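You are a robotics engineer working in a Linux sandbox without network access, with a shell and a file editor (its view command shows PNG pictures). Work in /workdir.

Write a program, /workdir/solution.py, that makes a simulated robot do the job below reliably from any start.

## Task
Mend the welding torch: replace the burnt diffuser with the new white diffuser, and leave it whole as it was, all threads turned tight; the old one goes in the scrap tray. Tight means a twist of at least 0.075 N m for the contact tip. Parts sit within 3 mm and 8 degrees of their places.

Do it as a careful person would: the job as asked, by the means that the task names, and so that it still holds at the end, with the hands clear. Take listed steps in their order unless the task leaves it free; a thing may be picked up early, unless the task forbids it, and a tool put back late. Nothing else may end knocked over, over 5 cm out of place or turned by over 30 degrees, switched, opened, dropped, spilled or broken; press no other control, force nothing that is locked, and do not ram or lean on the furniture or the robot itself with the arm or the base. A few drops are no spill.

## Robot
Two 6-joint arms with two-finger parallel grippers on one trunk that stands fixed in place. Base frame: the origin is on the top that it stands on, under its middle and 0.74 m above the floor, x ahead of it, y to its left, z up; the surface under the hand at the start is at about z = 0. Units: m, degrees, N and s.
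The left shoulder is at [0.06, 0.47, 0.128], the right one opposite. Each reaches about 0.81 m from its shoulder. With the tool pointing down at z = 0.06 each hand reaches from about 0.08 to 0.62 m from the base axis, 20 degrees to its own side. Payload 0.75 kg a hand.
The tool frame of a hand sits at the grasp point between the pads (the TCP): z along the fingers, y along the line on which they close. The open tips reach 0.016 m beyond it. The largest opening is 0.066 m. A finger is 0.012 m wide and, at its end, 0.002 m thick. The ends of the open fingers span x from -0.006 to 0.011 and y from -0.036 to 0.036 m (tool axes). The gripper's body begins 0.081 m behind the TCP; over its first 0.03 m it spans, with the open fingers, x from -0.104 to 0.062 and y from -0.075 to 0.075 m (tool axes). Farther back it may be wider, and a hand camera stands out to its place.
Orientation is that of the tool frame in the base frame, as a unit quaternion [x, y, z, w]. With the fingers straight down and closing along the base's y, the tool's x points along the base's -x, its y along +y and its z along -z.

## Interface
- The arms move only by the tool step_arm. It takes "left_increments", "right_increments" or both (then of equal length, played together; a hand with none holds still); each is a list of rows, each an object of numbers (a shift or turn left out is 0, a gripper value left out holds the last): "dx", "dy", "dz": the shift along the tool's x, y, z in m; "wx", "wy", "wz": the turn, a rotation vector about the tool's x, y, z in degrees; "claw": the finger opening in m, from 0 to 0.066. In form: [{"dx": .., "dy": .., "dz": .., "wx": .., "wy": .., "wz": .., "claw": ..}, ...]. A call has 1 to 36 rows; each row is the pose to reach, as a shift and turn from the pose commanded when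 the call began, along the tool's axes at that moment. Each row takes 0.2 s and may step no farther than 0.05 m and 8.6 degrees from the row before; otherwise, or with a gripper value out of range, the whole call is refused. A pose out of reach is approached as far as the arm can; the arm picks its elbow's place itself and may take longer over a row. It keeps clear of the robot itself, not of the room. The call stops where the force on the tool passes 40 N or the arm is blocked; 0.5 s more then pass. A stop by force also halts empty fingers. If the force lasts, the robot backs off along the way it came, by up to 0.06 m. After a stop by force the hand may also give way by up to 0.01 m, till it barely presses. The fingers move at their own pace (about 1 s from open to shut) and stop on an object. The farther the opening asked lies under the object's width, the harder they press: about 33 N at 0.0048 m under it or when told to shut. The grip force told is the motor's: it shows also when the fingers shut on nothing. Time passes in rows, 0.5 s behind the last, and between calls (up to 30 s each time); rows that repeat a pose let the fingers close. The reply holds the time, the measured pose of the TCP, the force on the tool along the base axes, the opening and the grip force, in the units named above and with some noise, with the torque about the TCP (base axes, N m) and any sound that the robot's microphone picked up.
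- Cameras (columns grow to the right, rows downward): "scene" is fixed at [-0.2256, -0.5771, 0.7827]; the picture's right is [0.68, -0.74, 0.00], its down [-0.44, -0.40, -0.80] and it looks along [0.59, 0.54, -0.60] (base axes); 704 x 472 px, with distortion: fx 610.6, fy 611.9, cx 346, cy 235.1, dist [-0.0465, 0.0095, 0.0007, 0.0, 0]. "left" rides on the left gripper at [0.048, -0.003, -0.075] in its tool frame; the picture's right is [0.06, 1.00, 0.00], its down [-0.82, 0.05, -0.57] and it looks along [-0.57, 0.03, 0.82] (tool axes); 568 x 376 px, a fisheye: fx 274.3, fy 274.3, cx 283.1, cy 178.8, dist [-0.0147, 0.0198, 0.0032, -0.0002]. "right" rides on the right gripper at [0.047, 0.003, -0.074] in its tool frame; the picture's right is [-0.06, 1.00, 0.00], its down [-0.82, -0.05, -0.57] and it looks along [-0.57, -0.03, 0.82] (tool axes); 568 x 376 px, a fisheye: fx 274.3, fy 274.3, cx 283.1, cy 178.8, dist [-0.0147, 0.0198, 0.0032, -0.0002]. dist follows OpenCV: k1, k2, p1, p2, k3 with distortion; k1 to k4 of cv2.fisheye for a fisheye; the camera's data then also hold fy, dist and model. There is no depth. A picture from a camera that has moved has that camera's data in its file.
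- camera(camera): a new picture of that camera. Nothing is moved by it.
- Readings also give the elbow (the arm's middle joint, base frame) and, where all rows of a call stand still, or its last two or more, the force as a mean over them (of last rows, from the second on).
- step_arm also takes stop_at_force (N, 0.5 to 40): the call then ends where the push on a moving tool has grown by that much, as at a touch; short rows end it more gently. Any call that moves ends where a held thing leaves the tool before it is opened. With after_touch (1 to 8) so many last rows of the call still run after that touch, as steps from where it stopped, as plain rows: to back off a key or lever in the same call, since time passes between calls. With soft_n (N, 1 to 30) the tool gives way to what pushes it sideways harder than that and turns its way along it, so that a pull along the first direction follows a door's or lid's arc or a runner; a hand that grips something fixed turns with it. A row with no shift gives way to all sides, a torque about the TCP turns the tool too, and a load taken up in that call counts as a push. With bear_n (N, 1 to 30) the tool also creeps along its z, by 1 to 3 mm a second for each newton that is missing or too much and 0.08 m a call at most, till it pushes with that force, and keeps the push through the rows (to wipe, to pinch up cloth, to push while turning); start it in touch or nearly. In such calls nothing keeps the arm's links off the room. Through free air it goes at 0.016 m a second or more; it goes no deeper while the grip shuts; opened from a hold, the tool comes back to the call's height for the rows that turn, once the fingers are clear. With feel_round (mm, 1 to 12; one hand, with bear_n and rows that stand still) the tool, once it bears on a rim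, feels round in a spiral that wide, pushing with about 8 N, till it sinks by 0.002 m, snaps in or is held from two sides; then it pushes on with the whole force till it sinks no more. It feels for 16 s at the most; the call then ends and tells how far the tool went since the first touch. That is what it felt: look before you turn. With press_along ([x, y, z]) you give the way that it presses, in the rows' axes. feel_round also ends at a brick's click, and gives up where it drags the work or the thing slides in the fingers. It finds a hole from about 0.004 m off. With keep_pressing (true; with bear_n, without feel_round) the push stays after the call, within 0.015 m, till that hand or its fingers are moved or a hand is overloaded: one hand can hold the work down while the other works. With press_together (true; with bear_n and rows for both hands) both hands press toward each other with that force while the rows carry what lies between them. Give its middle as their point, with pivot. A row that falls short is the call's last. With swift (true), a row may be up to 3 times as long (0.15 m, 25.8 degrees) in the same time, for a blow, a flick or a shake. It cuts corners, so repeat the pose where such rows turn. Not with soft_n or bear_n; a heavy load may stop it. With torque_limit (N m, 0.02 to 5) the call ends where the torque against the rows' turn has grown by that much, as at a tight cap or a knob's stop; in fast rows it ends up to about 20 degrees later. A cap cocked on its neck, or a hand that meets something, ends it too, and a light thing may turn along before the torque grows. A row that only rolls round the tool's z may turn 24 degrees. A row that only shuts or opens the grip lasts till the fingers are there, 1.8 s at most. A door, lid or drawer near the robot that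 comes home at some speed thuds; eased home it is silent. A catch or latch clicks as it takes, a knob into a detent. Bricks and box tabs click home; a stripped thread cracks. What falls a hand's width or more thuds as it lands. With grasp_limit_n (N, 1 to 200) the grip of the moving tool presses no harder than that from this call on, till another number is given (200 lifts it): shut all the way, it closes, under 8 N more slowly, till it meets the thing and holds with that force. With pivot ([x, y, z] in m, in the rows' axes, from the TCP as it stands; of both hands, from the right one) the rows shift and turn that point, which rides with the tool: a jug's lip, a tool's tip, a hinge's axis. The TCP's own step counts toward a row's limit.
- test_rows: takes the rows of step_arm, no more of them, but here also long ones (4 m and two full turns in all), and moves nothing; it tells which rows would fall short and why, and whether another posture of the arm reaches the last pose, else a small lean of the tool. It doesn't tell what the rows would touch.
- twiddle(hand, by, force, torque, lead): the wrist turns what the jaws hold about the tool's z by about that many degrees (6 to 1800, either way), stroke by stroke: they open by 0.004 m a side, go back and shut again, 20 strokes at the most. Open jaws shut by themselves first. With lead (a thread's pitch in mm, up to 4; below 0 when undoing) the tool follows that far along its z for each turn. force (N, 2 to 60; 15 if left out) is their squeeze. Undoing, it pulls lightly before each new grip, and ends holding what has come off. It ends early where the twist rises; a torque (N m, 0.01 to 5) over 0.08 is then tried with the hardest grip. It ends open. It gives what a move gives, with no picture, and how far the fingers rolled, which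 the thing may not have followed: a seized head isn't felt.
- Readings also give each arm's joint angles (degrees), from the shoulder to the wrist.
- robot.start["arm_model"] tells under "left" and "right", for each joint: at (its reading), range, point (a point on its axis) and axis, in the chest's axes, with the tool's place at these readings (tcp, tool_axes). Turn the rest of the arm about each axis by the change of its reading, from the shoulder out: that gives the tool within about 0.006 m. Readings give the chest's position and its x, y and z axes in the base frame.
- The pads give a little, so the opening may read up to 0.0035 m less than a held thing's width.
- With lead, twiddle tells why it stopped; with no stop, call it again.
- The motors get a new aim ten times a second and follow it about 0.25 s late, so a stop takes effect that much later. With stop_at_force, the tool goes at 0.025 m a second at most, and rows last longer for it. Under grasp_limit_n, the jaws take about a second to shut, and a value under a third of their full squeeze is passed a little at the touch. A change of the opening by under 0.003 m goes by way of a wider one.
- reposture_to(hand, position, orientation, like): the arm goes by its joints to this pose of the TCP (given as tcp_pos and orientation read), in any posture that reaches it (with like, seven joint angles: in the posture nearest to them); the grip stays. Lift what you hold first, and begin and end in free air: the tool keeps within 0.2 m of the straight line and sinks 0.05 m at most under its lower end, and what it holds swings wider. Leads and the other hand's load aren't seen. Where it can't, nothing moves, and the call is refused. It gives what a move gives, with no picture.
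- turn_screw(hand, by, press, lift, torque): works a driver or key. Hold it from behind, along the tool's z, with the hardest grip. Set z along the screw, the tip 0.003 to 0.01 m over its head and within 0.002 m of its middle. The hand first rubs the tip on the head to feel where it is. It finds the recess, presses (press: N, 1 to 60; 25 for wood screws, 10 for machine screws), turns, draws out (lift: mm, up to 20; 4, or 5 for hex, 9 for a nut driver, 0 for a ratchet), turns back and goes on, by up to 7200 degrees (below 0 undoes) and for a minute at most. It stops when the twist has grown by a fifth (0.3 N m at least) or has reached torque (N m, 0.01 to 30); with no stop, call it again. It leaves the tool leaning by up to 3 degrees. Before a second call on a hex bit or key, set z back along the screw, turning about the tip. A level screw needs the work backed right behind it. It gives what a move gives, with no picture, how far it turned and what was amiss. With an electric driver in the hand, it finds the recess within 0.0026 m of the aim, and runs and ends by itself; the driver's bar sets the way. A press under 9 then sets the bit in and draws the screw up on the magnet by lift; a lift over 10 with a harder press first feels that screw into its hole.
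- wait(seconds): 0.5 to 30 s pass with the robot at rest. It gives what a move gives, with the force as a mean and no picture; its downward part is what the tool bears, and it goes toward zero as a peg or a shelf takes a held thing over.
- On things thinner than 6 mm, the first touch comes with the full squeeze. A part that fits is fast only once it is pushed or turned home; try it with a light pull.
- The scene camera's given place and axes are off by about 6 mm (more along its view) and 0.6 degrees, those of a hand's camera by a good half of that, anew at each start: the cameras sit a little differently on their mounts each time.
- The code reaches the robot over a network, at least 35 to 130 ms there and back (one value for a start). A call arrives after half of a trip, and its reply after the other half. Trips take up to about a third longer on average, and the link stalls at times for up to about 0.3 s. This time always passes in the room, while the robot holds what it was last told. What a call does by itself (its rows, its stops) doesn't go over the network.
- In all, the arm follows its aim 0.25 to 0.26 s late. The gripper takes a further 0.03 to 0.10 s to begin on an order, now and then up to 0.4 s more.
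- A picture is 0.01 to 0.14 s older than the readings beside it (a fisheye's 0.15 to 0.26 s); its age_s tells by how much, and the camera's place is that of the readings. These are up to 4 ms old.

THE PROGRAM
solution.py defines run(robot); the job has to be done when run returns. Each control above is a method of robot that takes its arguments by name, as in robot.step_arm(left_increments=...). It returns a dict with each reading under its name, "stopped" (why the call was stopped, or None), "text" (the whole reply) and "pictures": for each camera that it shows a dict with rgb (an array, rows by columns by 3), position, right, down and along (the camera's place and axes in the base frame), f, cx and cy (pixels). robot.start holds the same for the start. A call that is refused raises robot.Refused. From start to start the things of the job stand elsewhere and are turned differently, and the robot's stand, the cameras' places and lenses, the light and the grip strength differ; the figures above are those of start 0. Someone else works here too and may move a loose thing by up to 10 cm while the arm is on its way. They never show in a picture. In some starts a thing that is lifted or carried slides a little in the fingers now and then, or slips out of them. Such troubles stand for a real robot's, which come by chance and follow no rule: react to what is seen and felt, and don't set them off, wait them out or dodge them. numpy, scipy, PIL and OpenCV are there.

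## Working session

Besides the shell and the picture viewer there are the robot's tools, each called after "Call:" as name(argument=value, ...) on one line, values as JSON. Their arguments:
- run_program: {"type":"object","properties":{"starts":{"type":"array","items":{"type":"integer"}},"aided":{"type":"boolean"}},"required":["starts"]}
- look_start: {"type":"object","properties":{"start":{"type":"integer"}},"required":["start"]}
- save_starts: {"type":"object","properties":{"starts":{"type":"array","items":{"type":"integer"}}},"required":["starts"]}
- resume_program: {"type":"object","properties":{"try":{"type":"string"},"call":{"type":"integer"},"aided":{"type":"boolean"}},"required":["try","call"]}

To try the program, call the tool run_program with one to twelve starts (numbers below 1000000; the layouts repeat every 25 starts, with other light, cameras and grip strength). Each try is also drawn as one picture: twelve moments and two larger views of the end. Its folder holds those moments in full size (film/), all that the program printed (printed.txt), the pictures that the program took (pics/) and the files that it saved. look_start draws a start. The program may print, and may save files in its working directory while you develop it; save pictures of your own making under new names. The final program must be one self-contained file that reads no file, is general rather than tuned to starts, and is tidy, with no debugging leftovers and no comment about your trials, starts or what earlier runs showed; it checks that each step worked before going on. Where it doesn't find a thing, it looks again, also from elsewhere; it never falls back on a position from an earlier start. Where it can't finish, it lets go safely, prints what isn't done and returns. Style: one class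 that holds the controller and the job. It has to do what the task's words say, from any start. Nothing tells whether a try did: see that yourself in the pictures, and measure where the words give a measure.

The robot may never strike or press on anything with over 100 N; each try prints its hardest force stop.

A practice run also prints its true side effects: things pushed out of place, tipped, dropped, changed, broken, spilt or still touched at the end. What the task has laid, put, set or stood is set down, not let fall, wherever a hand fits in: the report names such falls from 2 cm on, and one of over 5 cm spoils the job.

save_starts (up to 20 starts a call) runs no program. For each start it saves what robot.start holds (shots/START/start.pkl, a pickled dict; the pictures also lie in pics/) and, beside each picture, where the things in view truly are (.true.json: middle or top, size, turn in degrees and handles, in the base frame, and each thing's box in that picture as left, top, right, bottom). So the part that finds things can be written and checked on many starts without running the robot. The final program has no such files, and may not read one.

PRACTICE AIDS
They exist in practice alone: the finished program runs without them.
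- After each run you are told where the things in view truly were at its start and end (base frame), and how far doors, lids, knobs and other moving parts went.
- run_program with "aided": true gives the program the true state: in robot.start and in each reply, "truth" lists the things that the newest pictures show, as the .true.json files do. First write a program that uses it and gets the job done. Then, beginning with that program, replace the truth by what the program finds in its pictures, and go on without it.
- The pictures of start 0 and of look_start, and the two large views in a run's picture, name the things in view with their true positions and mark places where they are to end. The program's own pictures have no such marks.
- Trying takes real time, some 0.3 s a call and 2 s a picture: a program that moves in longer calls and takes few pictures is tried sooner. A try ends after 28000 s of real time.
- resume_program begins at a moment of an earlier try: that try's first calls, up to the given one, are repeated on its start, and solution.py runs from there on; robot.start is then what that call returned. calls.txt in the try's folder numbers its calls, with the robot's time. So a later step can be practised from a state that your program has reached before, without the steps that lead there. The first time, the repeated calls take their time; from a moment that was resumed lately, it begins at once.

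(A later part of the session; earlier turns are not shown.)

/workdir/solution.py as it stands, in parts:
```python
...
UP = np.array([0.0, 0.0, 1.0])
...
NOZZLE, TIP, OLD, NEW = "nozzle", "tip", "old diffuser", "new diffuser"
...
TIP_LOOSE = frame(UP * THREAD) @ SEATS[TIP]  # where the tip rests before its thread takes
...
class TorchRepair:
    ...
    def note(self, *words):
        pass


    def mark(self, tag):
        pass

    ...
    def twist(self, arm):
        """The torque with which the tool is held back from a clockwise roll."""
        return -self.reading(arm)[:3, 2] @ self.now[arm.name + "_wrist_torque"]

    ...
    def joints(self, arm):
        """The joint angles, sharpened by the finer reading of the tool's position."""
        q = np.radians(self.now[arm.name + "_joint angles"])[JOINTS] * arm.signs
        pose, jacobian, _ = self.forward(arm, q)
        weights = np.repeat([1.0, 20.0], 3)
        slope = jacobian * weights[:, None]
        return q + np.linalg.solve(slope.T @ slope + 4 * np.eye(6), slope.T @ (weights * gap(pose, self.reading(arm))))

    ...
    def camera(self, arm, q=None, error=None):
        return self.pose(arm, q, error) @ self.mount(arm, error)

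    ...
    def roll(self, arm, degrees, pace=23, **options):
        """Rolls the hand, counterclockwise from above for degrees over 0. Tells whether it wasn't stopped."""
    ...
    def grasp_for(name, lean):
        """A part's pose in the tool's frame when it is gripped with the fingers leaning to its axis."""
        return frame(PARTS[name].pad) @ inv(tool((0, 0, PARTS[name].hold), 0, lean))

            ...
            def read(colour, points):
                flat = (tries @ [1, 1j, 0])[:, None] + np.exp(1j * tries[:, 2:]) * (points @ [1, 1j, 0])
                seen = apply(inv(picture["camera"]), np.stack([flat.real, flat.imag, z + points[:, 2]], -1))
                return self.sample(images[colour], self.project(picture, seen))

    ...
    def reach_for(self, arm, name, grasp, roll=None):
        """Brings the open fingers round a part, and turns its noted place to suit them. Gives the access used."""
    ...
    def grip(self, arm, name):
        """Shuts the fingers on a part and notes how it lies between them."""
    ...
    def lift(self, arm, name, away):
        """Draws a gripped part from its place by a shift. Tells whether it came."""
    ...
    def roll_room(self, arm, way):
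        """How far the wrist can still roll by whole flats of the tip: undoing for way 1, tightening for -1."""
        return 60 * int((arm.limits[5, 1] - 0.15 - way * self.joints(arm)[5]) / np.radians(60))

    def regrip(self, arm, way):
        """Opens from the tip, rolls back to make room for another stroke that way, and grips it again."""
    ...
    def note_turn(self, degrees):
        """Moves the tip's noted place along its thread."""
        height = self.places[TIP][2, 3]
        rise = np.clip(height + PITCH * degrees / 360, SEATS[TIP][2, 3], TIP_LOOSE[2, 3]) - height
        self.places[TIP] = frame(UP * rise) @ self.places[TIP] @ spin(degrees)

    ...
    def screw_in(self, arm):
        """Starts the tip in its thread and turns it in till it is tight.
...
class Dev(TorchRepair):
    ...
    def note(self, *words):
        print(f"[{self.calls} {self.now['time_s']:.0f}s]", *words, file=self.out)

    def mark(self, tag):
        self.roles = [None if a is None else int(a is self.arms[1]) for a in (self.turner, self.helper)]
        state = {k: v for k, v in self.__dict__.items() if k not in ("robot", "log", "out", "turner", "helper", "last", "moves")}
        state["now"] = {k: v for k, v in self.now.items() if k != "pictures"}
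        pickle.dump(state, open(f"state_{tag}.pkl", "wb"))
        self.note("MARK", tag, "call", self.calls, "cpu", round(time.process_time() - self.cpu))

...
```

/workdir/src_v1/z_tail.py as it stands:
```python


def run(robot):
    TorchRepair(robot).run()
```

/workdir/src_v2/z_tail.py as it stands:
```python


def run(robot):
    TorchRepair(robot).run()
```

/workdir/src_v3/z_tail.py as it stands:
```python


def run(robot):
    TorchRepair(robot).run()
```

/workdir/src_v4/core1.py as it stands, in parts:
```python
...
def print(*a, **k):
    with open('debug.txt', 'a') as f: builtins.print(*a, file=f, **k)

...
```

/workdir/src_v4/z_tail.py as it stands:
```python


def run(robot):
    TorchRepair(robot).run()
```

```bash
cd /workdir && cat dev/e17.py; for d in runs/028_*; do echo == $d; grep "SWEEP\|TRUTH" $d/debug.txt | cut -c1-520; done
```

```text
# after tightening: let go, grip again, measure the undoing twist, then tighten again in small steps
_wind = Dev.wind
def wind(self, arm, stroke):
    if not _wind(self, arm, stroke): return False
    self.mark("tight")
    self.relax(arm); self.jaws(arm, PARTS[TIP].width + 0.011); self.now = self.robot.wait(seconds=2); self.compare()
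    self.jaws(arm, 0.0); self.note("regrip", self.opening(arm))
    def sweep(tag, steps, stop=None):
        out = []
        for d in steps:
            self.roll(arm, d); out.append(f"{np.degrees(q0 - self.joints(arm)[5]):.0f}:{self.twist(arm):.2f}")
            if stop and abs(self.twist(arm)) > stop: break
        self.note("SWEEP", tag, *out)
    q0 = self.joints(arm)[5]
    sweep("undo", [1.0] * 8 + [3] * 14 + [8] * 10, 0.4)
    sweep("again", [-8] * 6 + [-3] * 60, 0.26)
    raise SystemExit
Dev.wind = wind
== runs/028_start17
[372 550s] SWEEP undo -1:-0.10 -1:-0.14 -2:-0.17 -3:-0.18 -4:-0.18 -5:-0.17 -7:-0.01 -7:0.00 -11:-0.03 -14:-0.05 -17:-0.02 -20:-0.10 -23:-0.07 -25:-0.06 -29:-0.04 -32:-0.02 -35:-0.07 -38:-0.02 -41:-0.01 -44:-0.05 -47:-0.03 -49:-0.04 -58:-0.00 -65:0.01 -74:-0.00 -82:0.01 -90:-0.04 -98:-0.02 -106:-0.05 -114:-0.04 -122:-0.02 -130:-0.01
[406 577s] SWEEP again -123:0.01 -114:0.01 -107:0.05 -98:0.03 -90:-0.03 -83:0.04 -79:0.02 -76:-0.02 -73:0.07 -70:0.05 -67:0.04 -64:0.02 -61:0.01 -58:0.02 -55:0.04 -52:0.01 -49:0.05 -46:0.06 -43:-0.00 -40:0.03 -37:0.01 -34:0.02 -32:0.05 -28:0.03 -26:0.05 -23:0.07 -20:0.09 -16:0.06 -13:-0.00 -10:0.07 -8:0.05 -5:0.11 -2:0.21 0:0.29
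== runs/028_start2
[381 602s] SWEEP undo -1:-0.09 -1:-0.17 -2:-0.19 -3:-0.16 -4:-0.16 -5:-0.16 -7:-0.06 -8:-0.05 -10:-0.17 -14:-0.04 -17:-0.02 -20:-0.07 -23:-0.01 -26:-0.01 -29:-0.00 -32:-0.02 -35:0.02 -38:-0.04 -41:-0.05 -44:-0.02 -47:-0.05 -50:-0.05 -57:-0.06 -66:-0.02 -73:-0.02 -81:-0.06 -90:-0.03 -97:-0.03 -106:-0.02 -114:-0.04 -121:-0.05 -130:-0.03
[415 631s] SWEEP again -122:0.03 -114:0.03 -107:0.04 -98:0.04 -90:0.04 -82:0.03 -79:0.06 -76:0.05 -73:0.02 -70:0.05 -67:0.03 -64:0.05 -61:0.03 -58:0.04 -55:0.05 -52:0.02 -49:0.03 -46:0.02 -43:0.03 -40:0.03 -37:0.02 -34:0.01 -31:0.04 -28:0.02 -25:-0.01 -22:0.03 -19:0.03 -16:0.03 -13:0.03 -11:0.14 -7:0.10 -5:0.17 -2:0.21 1:0.34
== runs/028_start21
[437 593s] SWEEP undo -1:-0.06 -1:-0.12 -2:-0.12 -4:-0.01 -5:-0.02 -6:0.02 -7:-0.02 -8:-0.00 -11:-0.01 -14:-0.00 -17:-0.03 -20:-0.02 -23:-0.06 -26:-0.09 -29:-0.10 -32:-0.05 -35:-0.05 -38:-0.05 -41:-0.05 -44:-0.01 -47:-0.02 -50:-0.05 -58:-0.03 -66:-0.06 -73:-0.03 -82:-0.02 -89:-0.03 -97:-0.04 -106:-0.05 -113:-0.08 -121:-0.04 -130:-0.02
[471 619s] SWEEP again -123:0.04 -114:-0.01 -106:0.01 -98:0.02 -90:0.01 -82:0.04 -79:0.03 -76:0.04 -73:0.02 -70:0.04 -67:0.03 -64:0.01 -61:0.02 -58:0.00 -55:0.03 -52:0.02 -50:0.04 -47:0.04 -43:0.05 -40:0.07 -37:0.04 -35:0.03 -31:0.07 -29:0.07 -26:0.07 -23:0.11 -20:0.05 -17:0.03 -13:0.03 -10:-0.00 -7:0.03 -4:0.07 -2:0.21 1:0.29
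== runs/028_start24
[402 571s] SWEEP undo -1:-0.02 -1:-0.11 -2:-0.13 -4:-0.04 -4:-0.04 -6:-0.04 -7:-0.03 -8:-0.03 -11:-0.05 -14:-0.08 -17:-0.05 -20:-0.06 -23:-0.02 -26:-0.03 -29:-0.02 -31:-0.07 -34:-0.06 -38:-0.06 -40:-0.04 -43:-0.03 -47:-0.05 -50:-0.03 -58:-0.04 -65:-0.04 -74:-0.01 -82:-0.02 -90:-0.01 -97:-0.05 -106:-0.01 -113:0.00 -121:-0.06 -130:-0.02
[436 597s] SWEEP again -123:-0.02 -114:0.03 -106:0.03 -98:0.01 -91:0.05 -83:0.01 -79:0.00 -76:-0.02 -73:-0.02 -71:0.03 -67:0.03 -64:-0.02 -61:0.00 -58:0.03 -55:0.03 -53:0.00 -50:0.03 -46:0.00 -43:0.04 -41:0.01 -38:0.03 -34:0.02 -31:0.05 -29:0.01 -25:0.05 -22:0.09 -19:0.01 -16:0.04 -13:0.02 -11:0.03 -7:0.03 -4:0.01 -2:0.22 0:0.35
== runs/028_start26
[346 514s] SWEEP undo -1:-0.13 -1:-0.17 -2:-0.17 -3:-0.16 -4:-0.13 -5:-0.15 -6:-0.16 -7:-0.20 -10:-0.16 -13:-0.12 -17:0.00 -20:0.02 -23:0.01 -26:-0.01 -29:-0.08 -32:-0.03 -35:-0.03 -38:-0.00 -41:-0.03 -44:-0.00 -47:-0.07 -49:-0.01 -57:-0.05 -65:-0.04 -74:-0.07 -82:-0.00 -89:-0.03 -97:-0.04 -106:-0.01 -114:-0.00 -121:-0.01 -129:-0.05
[380 541s] SWEEP again -122:0.05 -114:0.01 -107:0.06 -98:0.03 -90:0.04 -83:0.04 -79:0.01 -76:0.05 -73:0.00 -70:0.06 -68:0.05 -64:0.06 -62:0.07 -58:0.03 -55:0.03 -52:0.03 -49:0.03 -46:0.03 -43:0.02 -41:0.01 -37:0.03 -34:0.02 -31:0.04 -29:0.02 -25:0.03 -22:0.04 -19:0.03 -16:0.04 -14:-0.01 -11:0.13 -8:0.17 -5:0.14 -2:0.16 1:0.31
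== runs/028_start28
[358 529s] SWEEP undo -0:-0.17 -1:-0.26 -2:-0.24 -3:-0.20 -4:-0.20 -5:-0.16 -6:-0.13 -7:-0.12 -10:-0.10 -13:-0.11 -16:-0.09 -19:-0.09 -23:-0.05 -25:-0.06 -29:-0.04 -31:-0.02 -34:-0.02 -37:-0.03 -41:-0.04 -43:-0.02 -46:-0.17 -49:-0.06 -57:-0.03 -65:-0.06 -73:-0.02 -81:-0.00 -89:-0.07 -97:-0.06 -105:-0.05 -114:-0.07 -121:-0.02 -129:-0.04
[377 544s] SWEEP again -123:0.03 -115:0.05 -106:0.02 -99:0.14 -91:0.14 -82:0.03 -79:0.02 -76:0.02 -73:0.06 -70:0.04 -67:0.03 -64:0.05 -61:0.02 -58:0.06 -55:0.03 -52:0.03 -49:0.05 -46:0.09 -44:0.37
== runs/028_start33
[373 552s] SWEEP undo -1:-0.05 -1:-0.12 -2:-0.17 -3:-0.15 -4:-0.13 -5:-0.16 -6:-0.16 -7:-0.17 -10:-0.17 -13:-0.13 -16:-0.10 -19:-0.08 -23:-0.07 -26:-0.01 -29:-0.06 -32:-0.03 -35:-0.01 -38:-0.04 -41:-0.04 -44:-0.05 -47:-0.04 -50:-0.06 -58:0.02 -66:-0.02 -73:0.02 -82:-0.05 -90:-0.06 -98:0.01 -106:-0.01 -114:-0.04 -122:-0.02 -130:-0.02
[407 578s] SWEEP again -122:0.01 -114:0.03 -107:0.03 -98:0.02 -91:0.02 -83:0.02 -79:0.02 -76:0.08 -73:0.04 -71:0.00 -68:0.01 -64:0.00 -61:0.01 -58:0.03 -55:0.07 -53:0.01 -49:0.00 -47:0.06 -43:0.00 -41:0.02 -37:0.04 -34:0.05 -31:0.03 -28:-0.01 -26:0.08 -23:0.02 -19:0.09 -17:0.13 -13:0.09 -11:0.18 -8:0.17 -5:0.15 -2:0.18 0:0.27
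== runs/028_start36
[363 520s] SWEEP undo -1:-0.03 -2:-0.11 -2:-0.15 -4:0.02 -5:-0.02 -6:-0.03 -6:-0.05 -8:-0.03 -11:-0.04 -13:-0.03 -17:-0.02 -19:-0.02 -23:-0.05 -26:-0.06 -29:-0.03 -31:-0.17 -34:-0.12 -38:-0.04 -41:-0.06 -44:-0.03 -47:-0.06 -50:-0.00 -58:-0.02 -65:-0.07 -73:-0.04 -81:-0.02 -90:-0.04 -98:-0.05 -106:-0.09 -114:-0.04 -122:-0.05 -130:-0.04
[397 546s] SWEEP again -122:0.00 -114:0.03 -107:0.03 -99:0.04 -91:0.04 -83:0.03 -80:-0.01 -76:0.06 -74:0.01 -70:0.01 -67:0.00 -65:0.09 -62:0.04 -59:0.07 -55:0.04 -53:0.03 -50:0.04 -47:0.07 -43:0.08 -40:0.05 -37:0.04 -35:0.13 -32:0.17 -28:0.08 -26:0.04 -23:0.03 -20:-0.01 -16:0.04 -13:0.03 -10:0.02 -8:-0.01 -4:0.03 -2:0.19 0:0.42
```

```bash
cd /workdir && cat src/devwrap.py; ls runs/029_start36; tail -5 runs/029_start36/calls.txt | cut -c1-300
```

```text
# ======== development wrapper ========
import pickle, time, traceback, os
np.set_printoptions(precision=4, suppress=True, linewidth=220)
RESUME = None
TRUE = {"gas nozzle": NOZZLE, "contact tip": TIP, "burnt diffuser": OLD, "white diffuser": NEW, "scrap tray": "tray", "torch leaflet": "leaflet"}


class Counting:
    def __init__(self, robot, dev):
        self.r, self.dev, self.start, self.Refused = robot, dev, robot.start, robot.Refused

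    def __getattr__(self, name):
        def call(**kw):
            try:
                rep = getattr(self.r, name)(**kw)
            except self.Refused as e:
                self.dev.note("REFUSED", name, str(e)[:300]); raise
            self.dev.calls += 1
            if rep.get("truth"): self.dev.truth = rep["truth"]
            extra = [l for l in rep["text"].split("\n") if not l.startswith(("left_", "right_", "chest", "time_s", "left joints", "right joints"))]
            if name != "camera" and (extra or rep.get("stopped")): self.dev.note("  TEXT", name, rep.get("stopped"), extra)
            return rep
        return call


class Dev(TorchRepair):
    def __init__(self, robot):
        self.calls, self.truth, self.log, self.origin, self.cpu = 0, robot.start.get("truth"), [], None, time.process_time()
        self.moves, self.told = [], {}
        self.out = open("debug.txt", "a", buffering=1)
        if "arm_model" in robot.start and robot.start["time_s"] < 0.01:
            super().__init__(Counting(robot, self))
            for t in self.truth or []:
                if t["name"] == "gas nozzle": self.origin = np.array(t["centre"]) * [1, 1, 0]
        else:
            for path in RESUME:
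                state = pickle.load(open(path, "rb"))
                if abs(state["now"]["left_tcp_pos"][0] - robot.start["left_tcp_pos"][0]) + abs(state["now"]["right_tcp_pos"][1] - robot.start["right_tcp_pos"][1]) < 0.003: break
            self.__dict__.update(state); self.robot = Counting(robot, self)
            self.turner, self.helper = [self.arms[i] if i is not None else None for i in self.roles]
            if "left_tcp_pos" in robot.start: self.now = robot.start
            self.note("RESUMED", path)

    def note(self, *words):
        print(f"[{self.calls} {self.now['time_s']:.0f}s]", *words, file=self.out)

    def mark(self, tag):
        self.roles = [None if a is None else int(a is self.arms[1]) for a in (self.turner, self.helper)]
        state = {k: v for k, v in self.__dict__.items() if k not in ("robot", "log", "out", "turner", "helper", "last", "moves")}
        state["now"] = {k: v for k, v in self.now.items() if k != "pictures"}
        pickle.dump(state, open(f"state_{tag}.pkl", "wb"))
        self.note("MARK", tag, "call", self.calls, "cpu", round(time.process_time() - self.cpu))

    def true_parts(self):
        if self.origin is None: return {}
        return {TRUE[t["name"]]: t for t in self.truth or [] if t["name"] in TRUE}

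    def compare(self):
        places = dict(self.places, **{a.part: self.pose(a) @ a.grasp for a in self.arms if a.part})
        for name, t in self.true_parts().items():
            if name in PARTS:
                c = (np.array(t["centre"]) - self.origin) * 1e3
                mine = apply(places[name], UP * PARTS[name].length / 2) * 1e3 if name in places else None
                if (mine is None or norm(c - mine) > 2 or any(a.part == name for a in self.arms)) and self.told.get(name) != tuple(c.round()):
                    self.told[name] = tuple(c.round())
                    self.note("      TRUE", name, c.round(1), "tilt", t["tilt"], "yaw", t["yaw"], "| mine-true", None if mine is None else ((mine - c).round(1), round(float(np.degrees(np.arccos(np.clip(places[name][2, 2], -1, 1)))), 1)))

    def look(self, arm):
        before = pickle.dumps(dict(arms=self.arms, places=self.places, handled=self.handled))
        picture = super().look(arm)
        self.log.append(dict(hand=arm.name, before=before, after=pickle.dumps(dict(arms=self.arms, places=self.places, handled=self.handled)), call=self.calls,
                             pic={k: v for k, v in picture.items() if k not in ("smooth", "hidden")}, truth=self.truth, origin=self.origin,
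                             now={k: v for k, v in self.now.items() if k != "pictures"}))
        self.note("LOOK", len(self.log) - 1, arm.name, picture["sure"], "tcp", (self.pose(arm)[:3, 3] * 1e3).round(1), "err", np.degrees(arm.error[:6]).round(1))
        self.compare()
        return picture

    def drive(self, arm, commands, claw=None):
        q0, u0 = self.joints(arm), self.command(arm)
        done = super().drive(arm, commands, claw)
        import sys
        self.moves.append(dict(arm=arm.name, q0=q0, u0=u0, q=self.joints(arm), u=self.command(arm), f=self.now[arm.name + "_wrist_force"], t=self.now[arm.name + "_wrist_torque"],
                               part=arm.part, w=self.opening(arm), by=sys._getframe(1).f_code.co_name + "/" + sys._getframe(2).f_code.co_name, call=self.calls, time=self.now["time_s"]))
        return done

    def go_on(self):
        self.keep_on()


def run(robot):
    dev = Dev(robot)
    try:
        dev.go_on() if dev.places else dev.run()
    except BaseException:
        dev.note(traceback.format_exc()); print(traceback.format_exc()[-600:])
    finally:
        dev.note("END cpu", round(time.process_time() - dev.cpu))
        pickle.dump(dev.log, open("log.pkl", "wb")); pickle.dump(dev.moves, open("moves.pkl", "wb"))
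calls.txt
debug.txt
film
film.png
log.pkl
moves.pkl
printed.txt
solution.py
503 636.2 s step_arm
504 637.1 s step_arm
505 638.0 s step_arm
506 638.9 s step_arm
507 639.8 s step_arm
```

```bash
cd /workdir && python3 - <<'E'
import pickle,glob,json
for d in sorted(glob.glob('runs/028_*')):
    log=pickle.load(open(d+'/log.pkl','rb'))
    seq=[]
    for e in log:
        for t in e['truth'] or []:
            if t['name']=='contact tip':
                s=(e['call'],t['centre'],t['yaw'],t['tilt'])
                if not seq or seq[-1][1:]!=s[1:]: seq.append(s)
    print(d,seq[0],seq[-2:])
print([t for t in log[-1]['truth'] if t['name']=='contact tip'])
E
for d in runs/028_*; do echo == $d; grep -E "wind|creep" $d/debug.txt | tail -32 | awk '{ $1=""; $2=""; printf "%s;", $0} END {print ""}' | sed 's/  */ /g; s/ creep//g' | cut -c1-900; done
```

```text
runs/028_start17 (7, [0.26, 0.15, 0.163], -90.0, 0) [(265, [0.257, 0.149, 0.214], 149.0, 0), (279, [0.255, 0.152, 0.178], 149.0, 1)]
runs/028_start2 (7, [0.31, 0.15, 0.163], -90.0, 0) [(274, [0.309, 0.149, 0.211], 150.0, 1), (287, [0.305, 0.15, 0.176], 150.0, 1)]
runs/028_start21 (7, [0.31, 0.1, 0.163], -90.0, 0) [(317, [0.31, 0.098, 0.214], 150.0, 0), (331, [0.305, 0.102, 0.176], 150.0, 1)]
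runs/028_start24 (7, [0.36, 0.05, 0.163], -90.0, 0) [(275, [0.364, 0.051, 0.214], 150.0, 1), (292, [0.357, 0.052, 0.179], 150.0, 1)]
runs/028_start26 (7, [0.31, 0.05, 0.163], -90.0, 0) [(233, [0.308, 0.051, 0.212], 150.0, 2), (246, [0.306, 0.053, 0.178], 150.0, 2)]
runs/028_start28 (7, [0.36, 0.05, 0.163], -90.0, 0) [(240, [0.358, 0.047, 0.213], 150.0, 0), (256, [0.357, 0.054, 0.18], 150.0, 1)]
runs/028_start33 (7, [0.26, 0.05, 0.163], -90.0, 0) [(255, [0.26, 0.048, 0.212], 150.0, 2), (269, [0.255, 0.053, 0.178], 150.0, 1)]
runs/028_start36 (7, [0.21, 0.05, 0.163], -90.0, 0) [(245, [0.21, 0.052, 0.214], 149.0, 0), (260, [0.205, 0.052, 0.179], 149.0, 0)]
[{'name': 'contact tip', 'centre': [0.205, 0.052, 0.179], 'size': [0.015, 0.018, 0.045], 'yaw': 149.0, 'tilt': 0, 'foot_top_z': [0.156, 0.201]}]
== runs/028_start17
 wind 120 False -3.0 0.035; wind 240 False -120.1 0.008; wind 240 False -119.8 0.033; wind 240 False -120.0 0.05; wind 240 False -118.8 0.009; wind 240 False -118.5 0.063; wind 240 True -4.2 -0.039; 126.4 0.296; 240 if count else 120):; line 1648, in wind;
== runs/028_start2
 wind 120 False -7.0 0.022; wind 240 False -125.2 0.023; wind 240 False -124.7 0.027; wind 240 False -124.1 0.041; wind 240 False -124.0 0.033; wind 240 False -123.7 -0.005; wind 240 True -9.7 -0.001; 126.6 0.305; 240 if count else 120):; line 1648, in wind;
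== runs/028_start21
 wind 120 False -2.2 0.013; wind 240 False -121.2 0.032; wind 240 False -121.3 0.024; wind 240 False -120.4 0.06; wind 240 False -119.7 0.019; wind 240 False -119.9 0.033; wind 240 True 9.3 -0.011; 113.1 0.016; 115.3 0.025; 117.2 0.067; 119.3 0.037; 121.3 0.037; 123.2 -0.003; wind 117 True -12.2 0.02; 133.5 0.327; 240 if count else 120):; line 1648, in wind;
== runs/028_start24
 wind 120 False -7.7 0.056; wind 240 False -127.8 -0.004; wind 240 False -127.2 0.015; wind 240 False -126.8 0.025; wind 240 False -126.3 0.028; wind 240 False -125.2 -0.009; wind 240 True -17.5 0.022; 132.0 0.346; 240 if count else 120):; line 1648, in wind;
== runs/028_start26
 wind 120 False -0.9 -0.013; wind 240 False -120.1 -0.005; wind 240 False -119.5 0.042; wind 240 False -120.0 0.055; wind 240 False -119.3 0.036; wind 240 False -118.8 0.065; wind 240 True 6.3 -0.011; 116.2 0.147; 118.2 0.157; 120.2 0.146; 122.1 0.196; 123.7 0.279; 240 if count else 120):; line 1648, in wind;
== runs/028_start28
 wind 120 False -6.4 0.061; wind 240 False -126.1 0.033; wind 240 False -124.7 0.056; wind 240 False -125.2 0.003; wind 240 False -124.6 0.006; wind 240 False -124.5 0.032; wind 240 True -94.7 0.079; 211.4 0.248; 240 if count else 120):; line 1648, in wind;
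== runs/028_start33
 wind 120 False 1.1 -0.02; wind 240 False -118.6 0.0; wind 240 False -117.6 0.009; wind 240 False -118.3 0.038; wind 240 False -117.9 0.052; wind 240 False -117.7 0.039; wind 240 True 12.4 -0.071; 112.0 0.135; 113.9 0.114; 115.8 0.158; 117.8 0.153; 119.8 0.156; 121.8 0.176; 123.5 0.207; 125.2 0.369; 240 if count else 120):; line 1648, in wind;
== runs/028_start36
 wind 120 False 5.2 0.06; wind 240 False -113.2 0.009; wind 240 False -112.3 0.058; wind 240 False -111.4 0.032; wind 240 False -111.9 0.033; wind 240 False -110.6 0.049; wind 240 True 14.0 -0.002; 116.2 0.168; 118.7 0.048; 120.6 0.098; 122.5 0.012; 124.7 0.009; 126.8 0.025; wind 113 True -17.6 0.066; 147.0 0.358; 240 if count else 120):; line 1648, in wind;
```

```bash
cd /workdir
cat > dev/e19.py <<'E'
START = int(os.getcwd().split("start")[-1])
VARIANT = "none" if START in (26, 28, 33, 36) else "old" if START in (0, 8, 22, 23) else "new"
def zs(self, arm):
    t = [t for t in self.robot.camera(camera=arm.name)["truth"] if t["name"] == "contact tip"]
    return "?" if not t else "%d/%d/%d@%d" % (round(t[0]["foot_top_z"][0] * 1e3), round(t[0]["centre"][2] * 1e3), round(t[0]["foot_top_z"][1] * 1e3), t[0]["yaw"])
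def sweep(self, arm, q0, tag, steps, stop=None, every=0):
    out, last = [], None
    for i, d in enumerate(steps):
        self.roll(arm, d); s = f"{np.degrees(q0 - self.joints(arm)[5]):.0f}:{self.twist(arm):.2f}"
        over = stop and abs(self.twist(arm)) > stop
        if every and (i % every == 0 or over or i == len(steps) - 1):
            z = zs(self, arm)
            if z.split("@")[0] != last or over: s += "[" + z + "]"
            last = z.split("@")[0]
        out.append(s)
        if over: break
    self.note("SWEEP", VARIANT, tag, *out)
    return over
_unscrew = Dev.unscrew
def unscrew(self, arm):
    self.reach_for(arm, TIP, self.grasp_for(TIP, 0), roll=-135); self.grip(arm, TIP)
    q0 = self.joints(arm)[5]; self.note("SWEEP factory", zs(self, arm))
    sweep(self, arm, q0, "factory undo", [1.0] * 8 + [3] * 14 + [10] * 6, every=10)
    sweep(self, arm, q0, "factory far", [5] * 16, every=1)
    self.roll(arm, -130)
    sweep(self, arm, q0, "factory again", [-3] * 50, 0.26, every=50)
    sweep(self, arm, q0, "factory undo 2", [1.0] * 8 + [3] * 14)
    self.roll(arm, np.degrees(q0 - self.joints(arm)[5]) + 60); self.note_turn(60)
    for _ in range(14):
        self.regrip(arm, 1)
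        stroke = self.roll_room(arm, 1); self.roll(arm, stroke); self.note_turn(stroke)
        self.note("SWEEP out", stroke, zs(self, arm))
        if self.places[TIP][2, 3] > TIP_LOOSE[2, 3] - 0.0001 and self.lift(arm, TIP, 0.015 * UP): break
    if VARIANT == "old": self.screw_in(arm)
Dev.unscrew = unscrew
_bring = Dev.bring
def bring(self, name, goal):
    if name == NEW and VARIANT == "none": self.screw_in(self.turner)
    return _bring(self, name, goal)
Dev.bring = bring
_wind = Dev.wind
def wind(self, arm, stroke):
    self.total = getattr(self, "total", 0); q0 = self.joints(arm)[5] + np.radians(self.total)
    self.note("SWEEP in", self.total, zs(self, arm))
    if self.total < 1000:
        self.total += stroke; return _wind(self, arm, stroke)
    if self.total < 1300:
        self.roll(arm, -150); sweep(self, arm, q0, "in far", [-5] * 18, every=1); self.total += 240; self.note_turn(-240); return False
    sweep(self, arm, q0, "in last", [-10] * 8 + [-3] * 56, 0.26, every=3)
    self.mark("tight")
    sweep(self, arm, q0, "undo", [1.0] * 8 + [3] * 24)
    sweep(self, arm, q0, "again", [-3] * 50, 0.26, every=50)
    raise SystemExit
Dev.wind = wind
E
python3 dev/build.py dev dev/e19.py && python3 -c "import ast;ast.parse(open('solution.py').read())"
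```

```text
1686 lines
```

Call:
run_program(starts=[2,17,21,24,26,28,33,36,0,8,22,23], aided=true)

```text
start 2: the program ran to its end; ended at 723 s after 596 calls; force stops 0; side effects: torch tip is still touched; picture: runs/030_start2/film.png
truly, at the start (base frame, m): white diffuser middle [0.335, 0.137, 0.02], turned 96.0 degrees; contact tip middle [0.31, 0.15, 0.163], turned -90.0 degrees; gas nozzle middle [0.31, 0.15, 0.145], turned -90.0 degrees; torch scrap top [0.26, -0.09, 0.004], turned -90.0 degrees; torch leaflet middle [0.523, 0.208, 0.133], turned -91.0 degrees
truly, at the end (base frame, m): white diffuser middle [0.31, 0.151, 0.137], turned -56.0 degrees; contact tip middle [0.31, 0.15, 0.163], turned -159.0 degrees; gas nozzle middle [0.368, 0.255, 0.042], turned -82.0 degrees; burnt diffuser middle [0.262, -0.087, 0.016], turned 118.0 degrees; torch scrap top [0.26, -0.09, 0.004], turned -90.0 degrees; torch leaflet middle [0.523, 0.208, 0.133], turned -91.0 degrees; scrap tray middle [0.26, -0.09, 0.015], turned -90.0 degrees
^^
  File "solution.py", line 1519, in run
    self.keep_on()
    ~~~~~~~~~~~~^^
  File "solution.py", line 1522, in keep_on
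    while not self.attempt(self.mend):
              ~~~~~~~~~~~~^^^^^^^^^^^
  File "solution.py", line 1509, in attempt
    step(*arguments)
    ~~~~^^^^^^^^^^^^
  File "solution.py", line 1468, in mend
    self.screw_in(self.turner)
    ~~~~~~~~~~~~~^^^^^^^^^^^^^
  File "solution.py", line 1396, in screw_in
    if self.wind(arm, 240 if count else 120):
       ~~~~~~~~~^^^^^^^^^^^^^^^^^^^^^^^^^^^^
  File "solution.py", line 1684, in wind
    raise SystemExit
SystemExit

start 17: the program ran to its end; ended at 698 s after 631 calls; force stops 0; side effects: torch tip is still touched; picture: runs/030_start17/film.png
truly, at the start (base frame, m): white diffuser middle [0.297, 0.293, 0.012], turned 52.0 degrees; contact tip middle [0.26, 0.15, 0.163], turned -90.0 degrees; gas nozzle middle [0.26, 0.15, 0.145], turned -90.0 degrees; torch scrap top [0.21, -0.09, 0.004], turned -90.0 degrees; torch leaflet middle [0.478, 0.271, 0.133], turned -106.0 degrees
truly, at the end (base frame, m): white diffuser middle [0.26, 0.151, 0.137], turned -8.0 degrees; contact tip middle [0.26, 0.15, 0.162], turned 120.0 degrees; gas nozzle middle [0.303, 0.249, 0.042], turned -70.0 degrees; burnt diffuser middle [0.209, -0.089, 0.016], turned -38.0 degrees; torch scrap top [0.21, -0.09, 0.004], turned -90.0 degrees; torch leaflet middle [0.478, 0.271, 0.133], turned -106.0 degrees; scrap tray middle [0.21, -0.09, 0.015], turned -90.0 degrees
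^^
  File "solution.py", line 1519, in run
    self.keep_on()
    ~~~~~~~~~~~~^^
  File "solution.py", line 1522, in keep_on
    while not self.attempt(self.mend):
              ~~~~~~~~~~~~^^^^^^^^^^^
  File "solution.py", line 1509, in attempt
    step(*arguments)
    ~~~~^^^^^^^^^^^^
  File "solution.py", line 1468, in mend
    self.screw_in(self.turner)
    ~~~~~~~~~~~~~^^^^^^^^^^^^^
  File "solution.py", line 1396, in screw_in
    if self.wind(arm, 240 if count else 120):
       ~~~~~~~~~^^^^^^^^^^^^^^^^^^^^^^^^^^^^
  File "solution.py", line 1684, in wind
    raise SystemExit
SystemExit

start 21: the program ran to its end; ended at 719 s after 679 calls; force stops 0; side effects: torch tip is still touched; picture: runs/030_start21/film.png
truly, at the start (base frame, m): white diffuser middle [0.273, 0.214, 0.026], turned 166.0 degrees; contact tip middle [0.31, 0.1, 0.163], turned -90.0 degrees; gas nozzle middle [0.31, 0.1, 0.145], turned -90.0 degrees; torch scrap top [0.26, -0.14, 0.004], turned -90.0 degrees; torch leaflet middle [0.484, 0.173, 0.133], turned -88.0 degrees
truly, at the end (base frame, m): white diffuser middle [0.31, 0.101, 0.137], turned 132.0 degrees; contact tip middle [0.31, 0.1, 0.163], turned 157.0 degrees; gas nozzle middle [0.125, -0.071, 0.042], turned -120.0 degrees; burnt diffuser middle [0.261, -0.138, 0.016], turned -99.0 degrees; torch scrap top [0.26, -0.14, 0.004], turned -90.0 degrees; torch leaflet middle [0.484, 0.173, 0.133], turned -88.0 degrees; scrap tray middle [0.26, -0.14, 0.015], turned -90.0 degrees
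Trouble: the new diffuser can't be brought to its place
^^
  File "solution.py", line 1519, in run
    self.keep_on()
    ~~~~~~~~~~~~^^
  File "solution.py", line 1522, in keep_on
    while not self.attempt(self.mend):
              ~~~~~~~~~~~~^^^^^^^^^^^
  File "solution.py", line 1509, in attempt
    step(*arguments)
    ~~~~^^^^^^^^^^^^
  File "solution.py", line 1468, in mend
    self.screw_in(self.turner)
    ~~~~~~~~~~~~~^^^^^^^^^^^^^
  File "solution.py", line 1396, in screw_in
    if self.wind(arm, 240 if count else 120):
       ~~~~~~~~~^^^^^^^^^^^^^^^^^^^^^^^^^^^^
  File "solution.py", line 1684, in wind
    raise SystemExit
SystemExit

start 24: the program ran to its end; ended at 645 s after 594 calls; force stops 0; side effects: torch tip is still touched; picture: runs/030_start24/film.png
truly, at the start (base frame, m): white diffuser middle [0.387, 0.251, 0.012], turned -161.0 degrees; contact tip middle [0.36, 0.05, 0.163], turned -90.0 degrees; gas nozzle middle [0.36, 0.05, 0.145], turned -90.0 degrees; torch scrap top [0.31, -0.19, 0.004], turned -90.0 degrees; torch leaflet middle [0.528, 0.017, 0.133], turned -86.0 degrees; scrap tray middle [0.31, -0.19, 0.015], turned -90.0 degrees
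truly, at the end (base frame, m): white diffuser middle [0.36, 0.05, 0.137], turned -157.0 degrees; contact tip middle [0.36, 0.05, 0.163], turned -151.0 degrees; gas nozzle middle [0.248, -0.007, 0.042], turned -104.0 degrees; burnt diffuser middle [0.312, -0.187, 0.016], turned -141.0 degrees; torch scrap top [0.31, -0.19, 0.004], turned -90.0 degrees; torch leaflet middle [0.528, 0.017, 0.133], turned -86.0 degrees; scrap tray middle [0.31, -0.19, 0.015], turned -90.0 degrees
^^
  File "solution.py", line 1519, in run
    self.keep_on()
    ~~~~~~~~~~~~^^
  File "solution.py", line 1522, in keep_on
    while not self.attempt(self.mend):
              ~~~~~~~~~~~~^^^^^^^^^^^
  File "solution.py", line 1509, in attempt
    step(*arguments)
    ~~~~^^^^^^^^^^^^
  File "solution.py", line 1468, in mend
    self.screw_in(self.turner)
    ~~~~~~~~~~~~~^^^^^^^^^^^^^
  File "solution.py", line 1396, in screw_in
    if self.wind(arm, 240 if count else 120):
       ~~~~~~~~~^^^^^^^^^^^^^^^^^^^^^^^^^^^^
  File "solution.py", line 1684, in wind
    raise SystemExit
SystemExit

start 26: the program ran to its end; ended at 573 s after 515 calls; force stops 0; side effects: torch tip is still touched; picture: runs/030_start26/film.png
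truly, at the start (base frame, m): white diffuser middle [0.253, 0.089, 0.012], turned -171.0 degrees; contact tip middle [0.31, 0.05, 0.163], turned -90.0 degrees; gas nozzle middle [0.31, 0.05, 0.145], turned -90.0 degrees; torch scrap top [0.26, -0.19, 0.004], turned -90.0 degrees; scrap tray middle [0.26, -0.19, 0.015], turned -90.0 degrees; torch leaflet middle [0.512, -0.027, 0.133], turned -105.0 degrees
truly, at the end (base frame, m): white diffuser middle [0.253, 0.089, 0.012], turned -171.0 degrees; contact tip middle [0.31, 0.05, 0.163], turned -151.0 degrees; gas nozzle middle [0.396, 0.187, 0.042], turned -70.0 degrees; burnt diffuser middle [0.259, -0.188, 0.016], turned -91.0 degrees; torch scrap top [0.26, -0.19, 0.004], turned -90.0 degrees; torch leaflet middle [0.512, -0.027, 0.133], turned -105.0 degrees; scrap tray middle [0.26, -0.19, 0.015], turned -90.0 degrees
ap_diffusers()
    ~~~~~~~~~~~~~~~~~~~^^
  File "solution.py", line 1454, in swap_diffusers
    if self.seated(OLD) or not self.bring(NEW, SEATS[NEW]):
                               ~~~~~~~~~~^^^^^^^^^^^^^^^^^
  File "solution.py", line 1669, in bring
    if name == NEW and VARIANT == "none": self.screw_in(self.turner)
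                                          ~~~~~~~~~~~~~^^^^^^^^^^^^^
  File "solution.py", line 1396, in screw_in
    if self.wind(arm, 240 if count else 120):
       ~~~~~~~~~^^^^^^^^^^^^^^^^^^^^^^^^^^^^
  File "solution.py", line 1684, in wind
    raise SystemExit
SystemExit

start 28: the program ran to its end; ended at 608 s after 573 calls; force stops 0; side effects: torch tip is still touched; picture: runs/030_start28/film.png
truly, at the start (base frame, m): white diffuser middle [0.325, 0.04, 0.02], turned -46.0 degrees; contact tip middle [0.36, 0.05, 0.163], turned -90.0 degrees; gas nozzle middle [0.36, 0.05, 0.145], turned -90.0 degrees; torch scrap top [0.31, -0.19, 0.004], turned -90.0 degrees; scrap tray middle [0.31, -0.19, 0.015], turned -90.0 degrees; torch leaflet middle [0.529, 0.002, 0.133], turned -79.0 degrees
truly, at the end (base frame, m): white diffuser middle [0.325, 0.04, 0.02], turned -46.0 degrees; contact tip middle [0.36, 0.05, 0.163], turned -151.0 degrees; gas nozzle middle [0.19, 0.13, 0.042], turned -113.0 degrees; burnt diffuser middle [0.31, -0.189, 0.016], turned -109.0 degrees; torch scrap top [0.31, -0.19, 0.004], turned -90.0 degrees; torch leaflet middle [0.529, 0.002, 0.133], turned -79.0 degrees; scrap tray middle [0.31, -0.19, 0.015], turned -90.0 degrees
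ap_diffusers()
    ~~~~~~~~~~~~~~~~~~~^^
  File "solution.py", line 1454, in swap_diffusers
    if self.seated(OLD) or not self.bring(NEW, SEATS[NEW]):
                               ~~~~~~~~~~^^^^^^^^^^^^^^^^^
  File "solution.py", line 1669, in bring
    if name == NEW and VARIANT == "none": self.screw_in(self.turner)
                                          ~~~~~~~~~~~~~^^^^^^^^^^^^^
  File "solution.py", line 1396, in screw_in
    if self.wind(arm, 240 if count else 120):
       ~~~~~~~~~^^^^^^^^^^^^^^^^^^^^^^^^^^^^
  File "solution.py", line 1684, in wind
    raise SystemExit
SystemExit

start 33: the program ran to its end; ended at 619 s after 545 calls; force stops 0; side effects: torch tip is still touched; picture: runs/030_start33/film.png
truly, at the start (base frame, m): white diffuser middle [0.332, 0.058, 0.012], turned 23.0 degrees; contact tip middle [0.26, 0.05, 0.163], turned -90.0 degrees; gas nozzle middle [0.26, 0.05, 0.145], turned -90.0 degrees; torch scrap top [0.21, -0.19, 0.004], turned -90.0 degrees; torch leaflet middle [0.468, 0.172, 0.133], turned -87.0 degrees; scrap tray middle [0.21, -0.19, 0.015], turned -90.0 degrees
truly, at the end (base frame, m): white diffuser middle [0.156, 0.057, 0.012], turned -176.0 degrees; contact tip middle [0.26, 0.05, 0.163], turned -151.0 degrees; gas nozzle middle [0.296, 0.161, 0.042], turned -80.0 degrees; burnt diffuser middle [0.209, -0.187, 0.016], turned -89.0 degrees; torch scrap top [0.21, -0.19, 0.004], turned -90.0 degrees; torch leaflet middle [0.468, 0.172, 0.133], turned -87.0 degrees; scrap tray middle [0.21, -0.19, 0.015], turned -90.0 degrees
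ap_diffusers()
    ~~~~~~~~~~~~~~~~~~~^^
  File "solution.py", line 1454, in swap_diffusers
    if self.seated(OLD) or not self.bring(NEW, SEATS[NEW]):
                               ~~~~~~~~~~^^^^^^^^^^^^^^^^^
  File "solution.py", line 1669, in bring
    if name == NEW and VARIANT == "none": self.screw_in(self.turner)
                                          ~~~~~~~~~~~~~^^^^^^^^^^^^^
  File "solution.py", line 1396, in screw_in
    if self.wind(arm, 240 if count else 120):
       ~~~~~~~~~^^^^^^^^^^^^^^^^^^^^^^^^^^^^
  File "solution.py", line 1684, in wind
    raise SystemExit
SystemExit

start 36: the program ran to its end; ended at 555 s after 526 calls; force stops 0; side effects: torch tip is still touched; picture: runs/030_start36/film.png
truly, at the start (base frame, m): white diffuser middle [0.132, 0.126, 0.012], turned -156.0 degrees; contact tip middle [0.21, 0.05, 0.163], turned -90.0 degrees; gas nozzle middle [0.21, 0.05, 0.145], turned -90.0 degrees; torch scrap top [0.16, -0.19, 0.004], turned -90.0 degrees; torch leaflet middle [0.385, -0.041, 0.133], turned -94.0 degrees; scrap tray middle [0.16, -0.19, 0.015], turned -90.0 degrees
truly, at the end (base frame, m): white diffuser middle [0.132, 0.126, 0.012], turned -156.0 degrees; contact tip middle [0.21, 0.05, 0.163], turned -152.0 degrees; gas nozzle middle [0.11, -0.046, 0.042], turned -99.0 degrees; burnt diffuser middle [0.158, -0.189, 0.016], turned -89.0 degrees; torch scrap top [0.16, -0.19, 0.004], turned -90.0 degrees; torch leaflet middle [0.385, -0.041, 0.133], turned -94.0 degrees; scrap tray middle [0.16, -0.19, 0.015], turned -90.0 degrees
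ap_diffusers()
    ~~~~~~~~~~~~~~~~~~~^^
  File "solution.py", line 1454, in swap_diffusers
    if self.seated(OLD) or not self.bring(NEW, SEATS[NEW]):
                               ~~~~~~~~~~^^^^^^^^^^^^^^^^^
  File "solution.py", line 1669, in bring
    if name == NEW and VARIANT == "none": self.screw_in(self.turner)
                                          ~~~~~~~~~~~~~^^^^^^^^^^^^^
  File "solution.py", line 1396, in screw_in
    if self.wind(arm, 240 if count else 120):
       ~~~~~~~~~^^^^^^^^^^^^^^^^^^^^^^^^^^^^
  File "solution.py", line 1684, in wind
    raise SystemExit
SystemExit

start 0: the program ran to its end; ended at 556 s after 501 calls; force stops 0; side effects: torch tip is still touched; picture: runs/030_start0/film.png
truly, at the start (base frame, m): white diffuser middle [0.354, 0.126, 0.02], turned -41.0 degrees; contact tip middle [0.31, 0.15, 0.163], turned -90.0 degrees; gas nozzle middle [0.31, 0.15, 0.145], turned -90.0 degrees; torch scrap top [0.26, -0.09, 0.004], turned -90.0 degrees; torch leaflet middle [0.513, 0.069, 0.133], turned -92.0 degrees
truly, at the end (base frame, m): white diffuser middle [0.176, 0.14, 0.012], turned -40.0 degrees; contact tip middle [0.31, 0.15, 0.163], turned -152.0 degrees; gas nozzle middle [0.355, 0.261, 0.042], turned -83.0 degrees; burnt diffuser middle [0.31, 0.15, 0.137], turned -90.0 degrees; torch scrap top [0.26, -0.09, 0.004], turned -90.0 degrees; torch leaflet middle [0.513, 0.069, 0.133], turned -92.0 degrees; scrap tray middle [0.26, -0.09, 0.015], turned -90.0 degrees
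, in attempt
    step(*arguments)
    ~~~~^^^^^^^^^^^^
  File "solution.py", line 1465, in mend
    self.swap_diffusers()
    ~~~~~~~~~~~~~~~~~~~^^
  File "solution.py", line 1448, in swap_diffusers
    self.unscrew(self.turner)
    ~~~~~~~~~~~~^^^^^^^^^^^^^
  File "solution.py", line 1665, in unscrew
    if VARIANT == "old": self.screw_in(arm)
                         ~~~~~~~~~~~~~^^^^^
  File "solution.py", line 1396, in screw_in
    if self.wind(arm, 240 if count else 120):
       ~~~~~~~~~^^^^^^^^^^^^^^^^^^^^^^^^^^^^
  File "solution.py", line 1684, in wind
    raise SystemExit
SystemExit

start 8: the program ran to its end; ended at 553 s after 513 calls; force stops 0; side effects: torch tip is still touched; picture: runs/030_start8/film.png
truly, at the start (base frame, m): white diffuser middle [0.332, 0.058, 0.012], turned 23.0 degrees; contact tip middle [0.26, 0.05, 0.163], turned -90.0 degrees; gas nozzle middle [0.26, 0.05, 0.145], turned -90.0 degrees; torch scrap top [0.21, -0.19, 0.004], turned -90.0 degrees; torch leaflet middle [0.468, 0.172, 0.133], turned -87.0 degrees; scrap tray middle [0.21, -0.19, 0.015], turned -90.0 degrees
truly, at the end (base frame, m): white diffuser middle [0.148, 0.019, 0.012], turned 77.0 degrees; contact tip middle [0.26, 0.05, 0.163], turned -151.0 degrees; gas nozzle middle [0.313, 0.155, 0.042], turned -80.0 degrees; burnt diffuser middle [0.26, 0.05, 0.137], turned -90.0 degrees; torch scrap top [0.21, -0.19, 0.004], turned -90.0 degrees; torch leaflet middle [0.468, 0.172, 0.133], turned -87.0 degrees; scrap tray middle [0.21, -0.19, 0.015], turned -90.0 degrees
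, in attempt
    step(*arguments)
    ~~~~^^^^^^^^^^^^
  File "solution.py", line 1465, in mend
    self.swap_diffusers()
    ~~~~~~~~~~~~~~~~~~~^^
  File "solution.py", line 1448, in swap_diffusers
    self.unscrew(self.turner)
    ~~~~~~~~~~~~^^^^^^^^^^^^^
  File "solution.py", line 1665, in unscrew
    if VARIANT == "old": self.screw_in(arm)
                         ~~~~~~~~~~~~~^^^^^
  File "solution.py", line 1396, in screw_in
    if self.wind(arm, 240 if count else 120):
       ~~~~~~~~~^^^^^^^^^^^^^^^^^^^^^^^^^^^^
  File "solution.py", line 1684, in wind
    raise SystemExit
SystemExit

start 22: the program ran to its end; ended at 561 s after 545 calls; force stops 0; side effects: torch tip is still touched; picture: runs/030_start22/film.png
truly, at the start (base frame, m): white diffuser middle [0.165, 0.305, 0.012], turned -153.0 degrees; contact tip middle [0.26, 0.15, 0.163], turned -90.0 degrees; gas nozzle middle [0.26, 0.15, 0.145], turned -90.0 degrees; torch scrap top [0.21, -0.09, 0.004], turned -90.0 degrees; torch leaflet middle [0.52, 0.217, 0.133], turned -94.0 degrees
truly, at the end (base frame, m): white diffuser middle [0.125, 0.154, 0.012], turned 125.0 degrees; contact tip middle [0.26, 0.15, 0.163], turned 143.0 degrees; gas nozzle middle [0.323, 0.268, 0.042], turned -73.0 degrees; burnt diffuser middle [0.261, 0.149, 0.137], turned -88.0 degrees; torch scrap top [0.21, -0.09, 0.004], turned -90.0 degrees; torch leaflet middle [0.52, 0.217, 0.133], turned -94.0 degrees; scrap tray middle [0.21, -0.09, 0.015], turned -90.0 degrees
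, in attempt
    step(*arguments)
    ~~~~^^^^^^^^^^^^
  File "solution.py", line 1465, in mend
    self.swap_diffusers()
    ~~~~~~~~~~~~~~~~~~~^^
  File "solution.py", line 1448, in swap_diffusers
    self.unscrew(self.turner)
    ~~~~~~~~~~~~^^^^^^^^^^^^^
  File "solution.py", line 1665, in unscrew
    if VARIANT == "old": self.screw_in(arm)
                         ~~~~~~~~~~~~~^^^^^
  File "solution.py", line 1396, in screw_in
    if self.wind(arm, 240 if count else 120):
       ~~~~~~~~~^^^^^^^^^^^^^^^^^^^^^^^^^^^^
  File "solution.py", line 1684, in wind
    raise SystemExit
SystemExit

start 23: the program ran to its end; ended at 563 s after 511 calls; force stops 0; side effects: torch tip is still touched; picture: runs/030_start23/film.png
truly, at the start (base frame, m): white diffuser middle [0.322, 0.154, 0.012], turned 158.0 degrees; contact tip middle [0.26, 0.1, 0.163], turned -90.0 degrees; gas nozzle middle [0.26, 0.1, 0.145], turned -90.0 degrees; torch scrap top [0.21, -0.14, 0.004], turned -90.0 degrees; torch leaflet middle [0.501, 0.126, 0.133], turned -82.0 degrees
truly, at the end (base frame, m): white diffuser middle [0.131, 0.09, 0.012], turned 170.0 degrees; contact tip middle [0.26, 0.1, 0.163], turned -156.0 degrees; gas nozzle middle [0.303, 0.189, 0.042], turned -90.0 degrees; burnt diffuser middle [0.26, 0.1, 0.137], turned -90.0 degrees; torch scrap top [0.21, -0.14, 0.004], turned -90.0 degrees; torch leaflet middle [0.501, 0.126, 0.133], turned -82.0 degrees; scrap tray middle [0.21, -0.14, 0.015], turned -90.0 degrees
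, in attempt
    step(*arguments)
    ~~~~^^^^^^^^^^^^
  File "solution.py", line 1465, in mend
    self.swap_diffusers()
    ~~~~~~~~~~~~~~~~~~~^^
  File "solution.py", line 1448, in swap_diffusers
    self.unscrew(self.turner)
    ~~~~~~~~~~~~^^^^^^^^^^^^^
  File "solution.py", line 1665, in unscrew
    if VARIANT == "old": self.screw_in(arm)
                         ~~~~~~~~~~~~~^^^^^
  File "solution.py", line 1396, in screw_in
    if self.wind(arm, 240 if count else 120):
       ~~~~~~~~~^^^^^^^^^^^^^^^^^^^^^^^^^^^^
  File "solution.py", line 1684, in wind
    raise SystemExit
SystemExit
```

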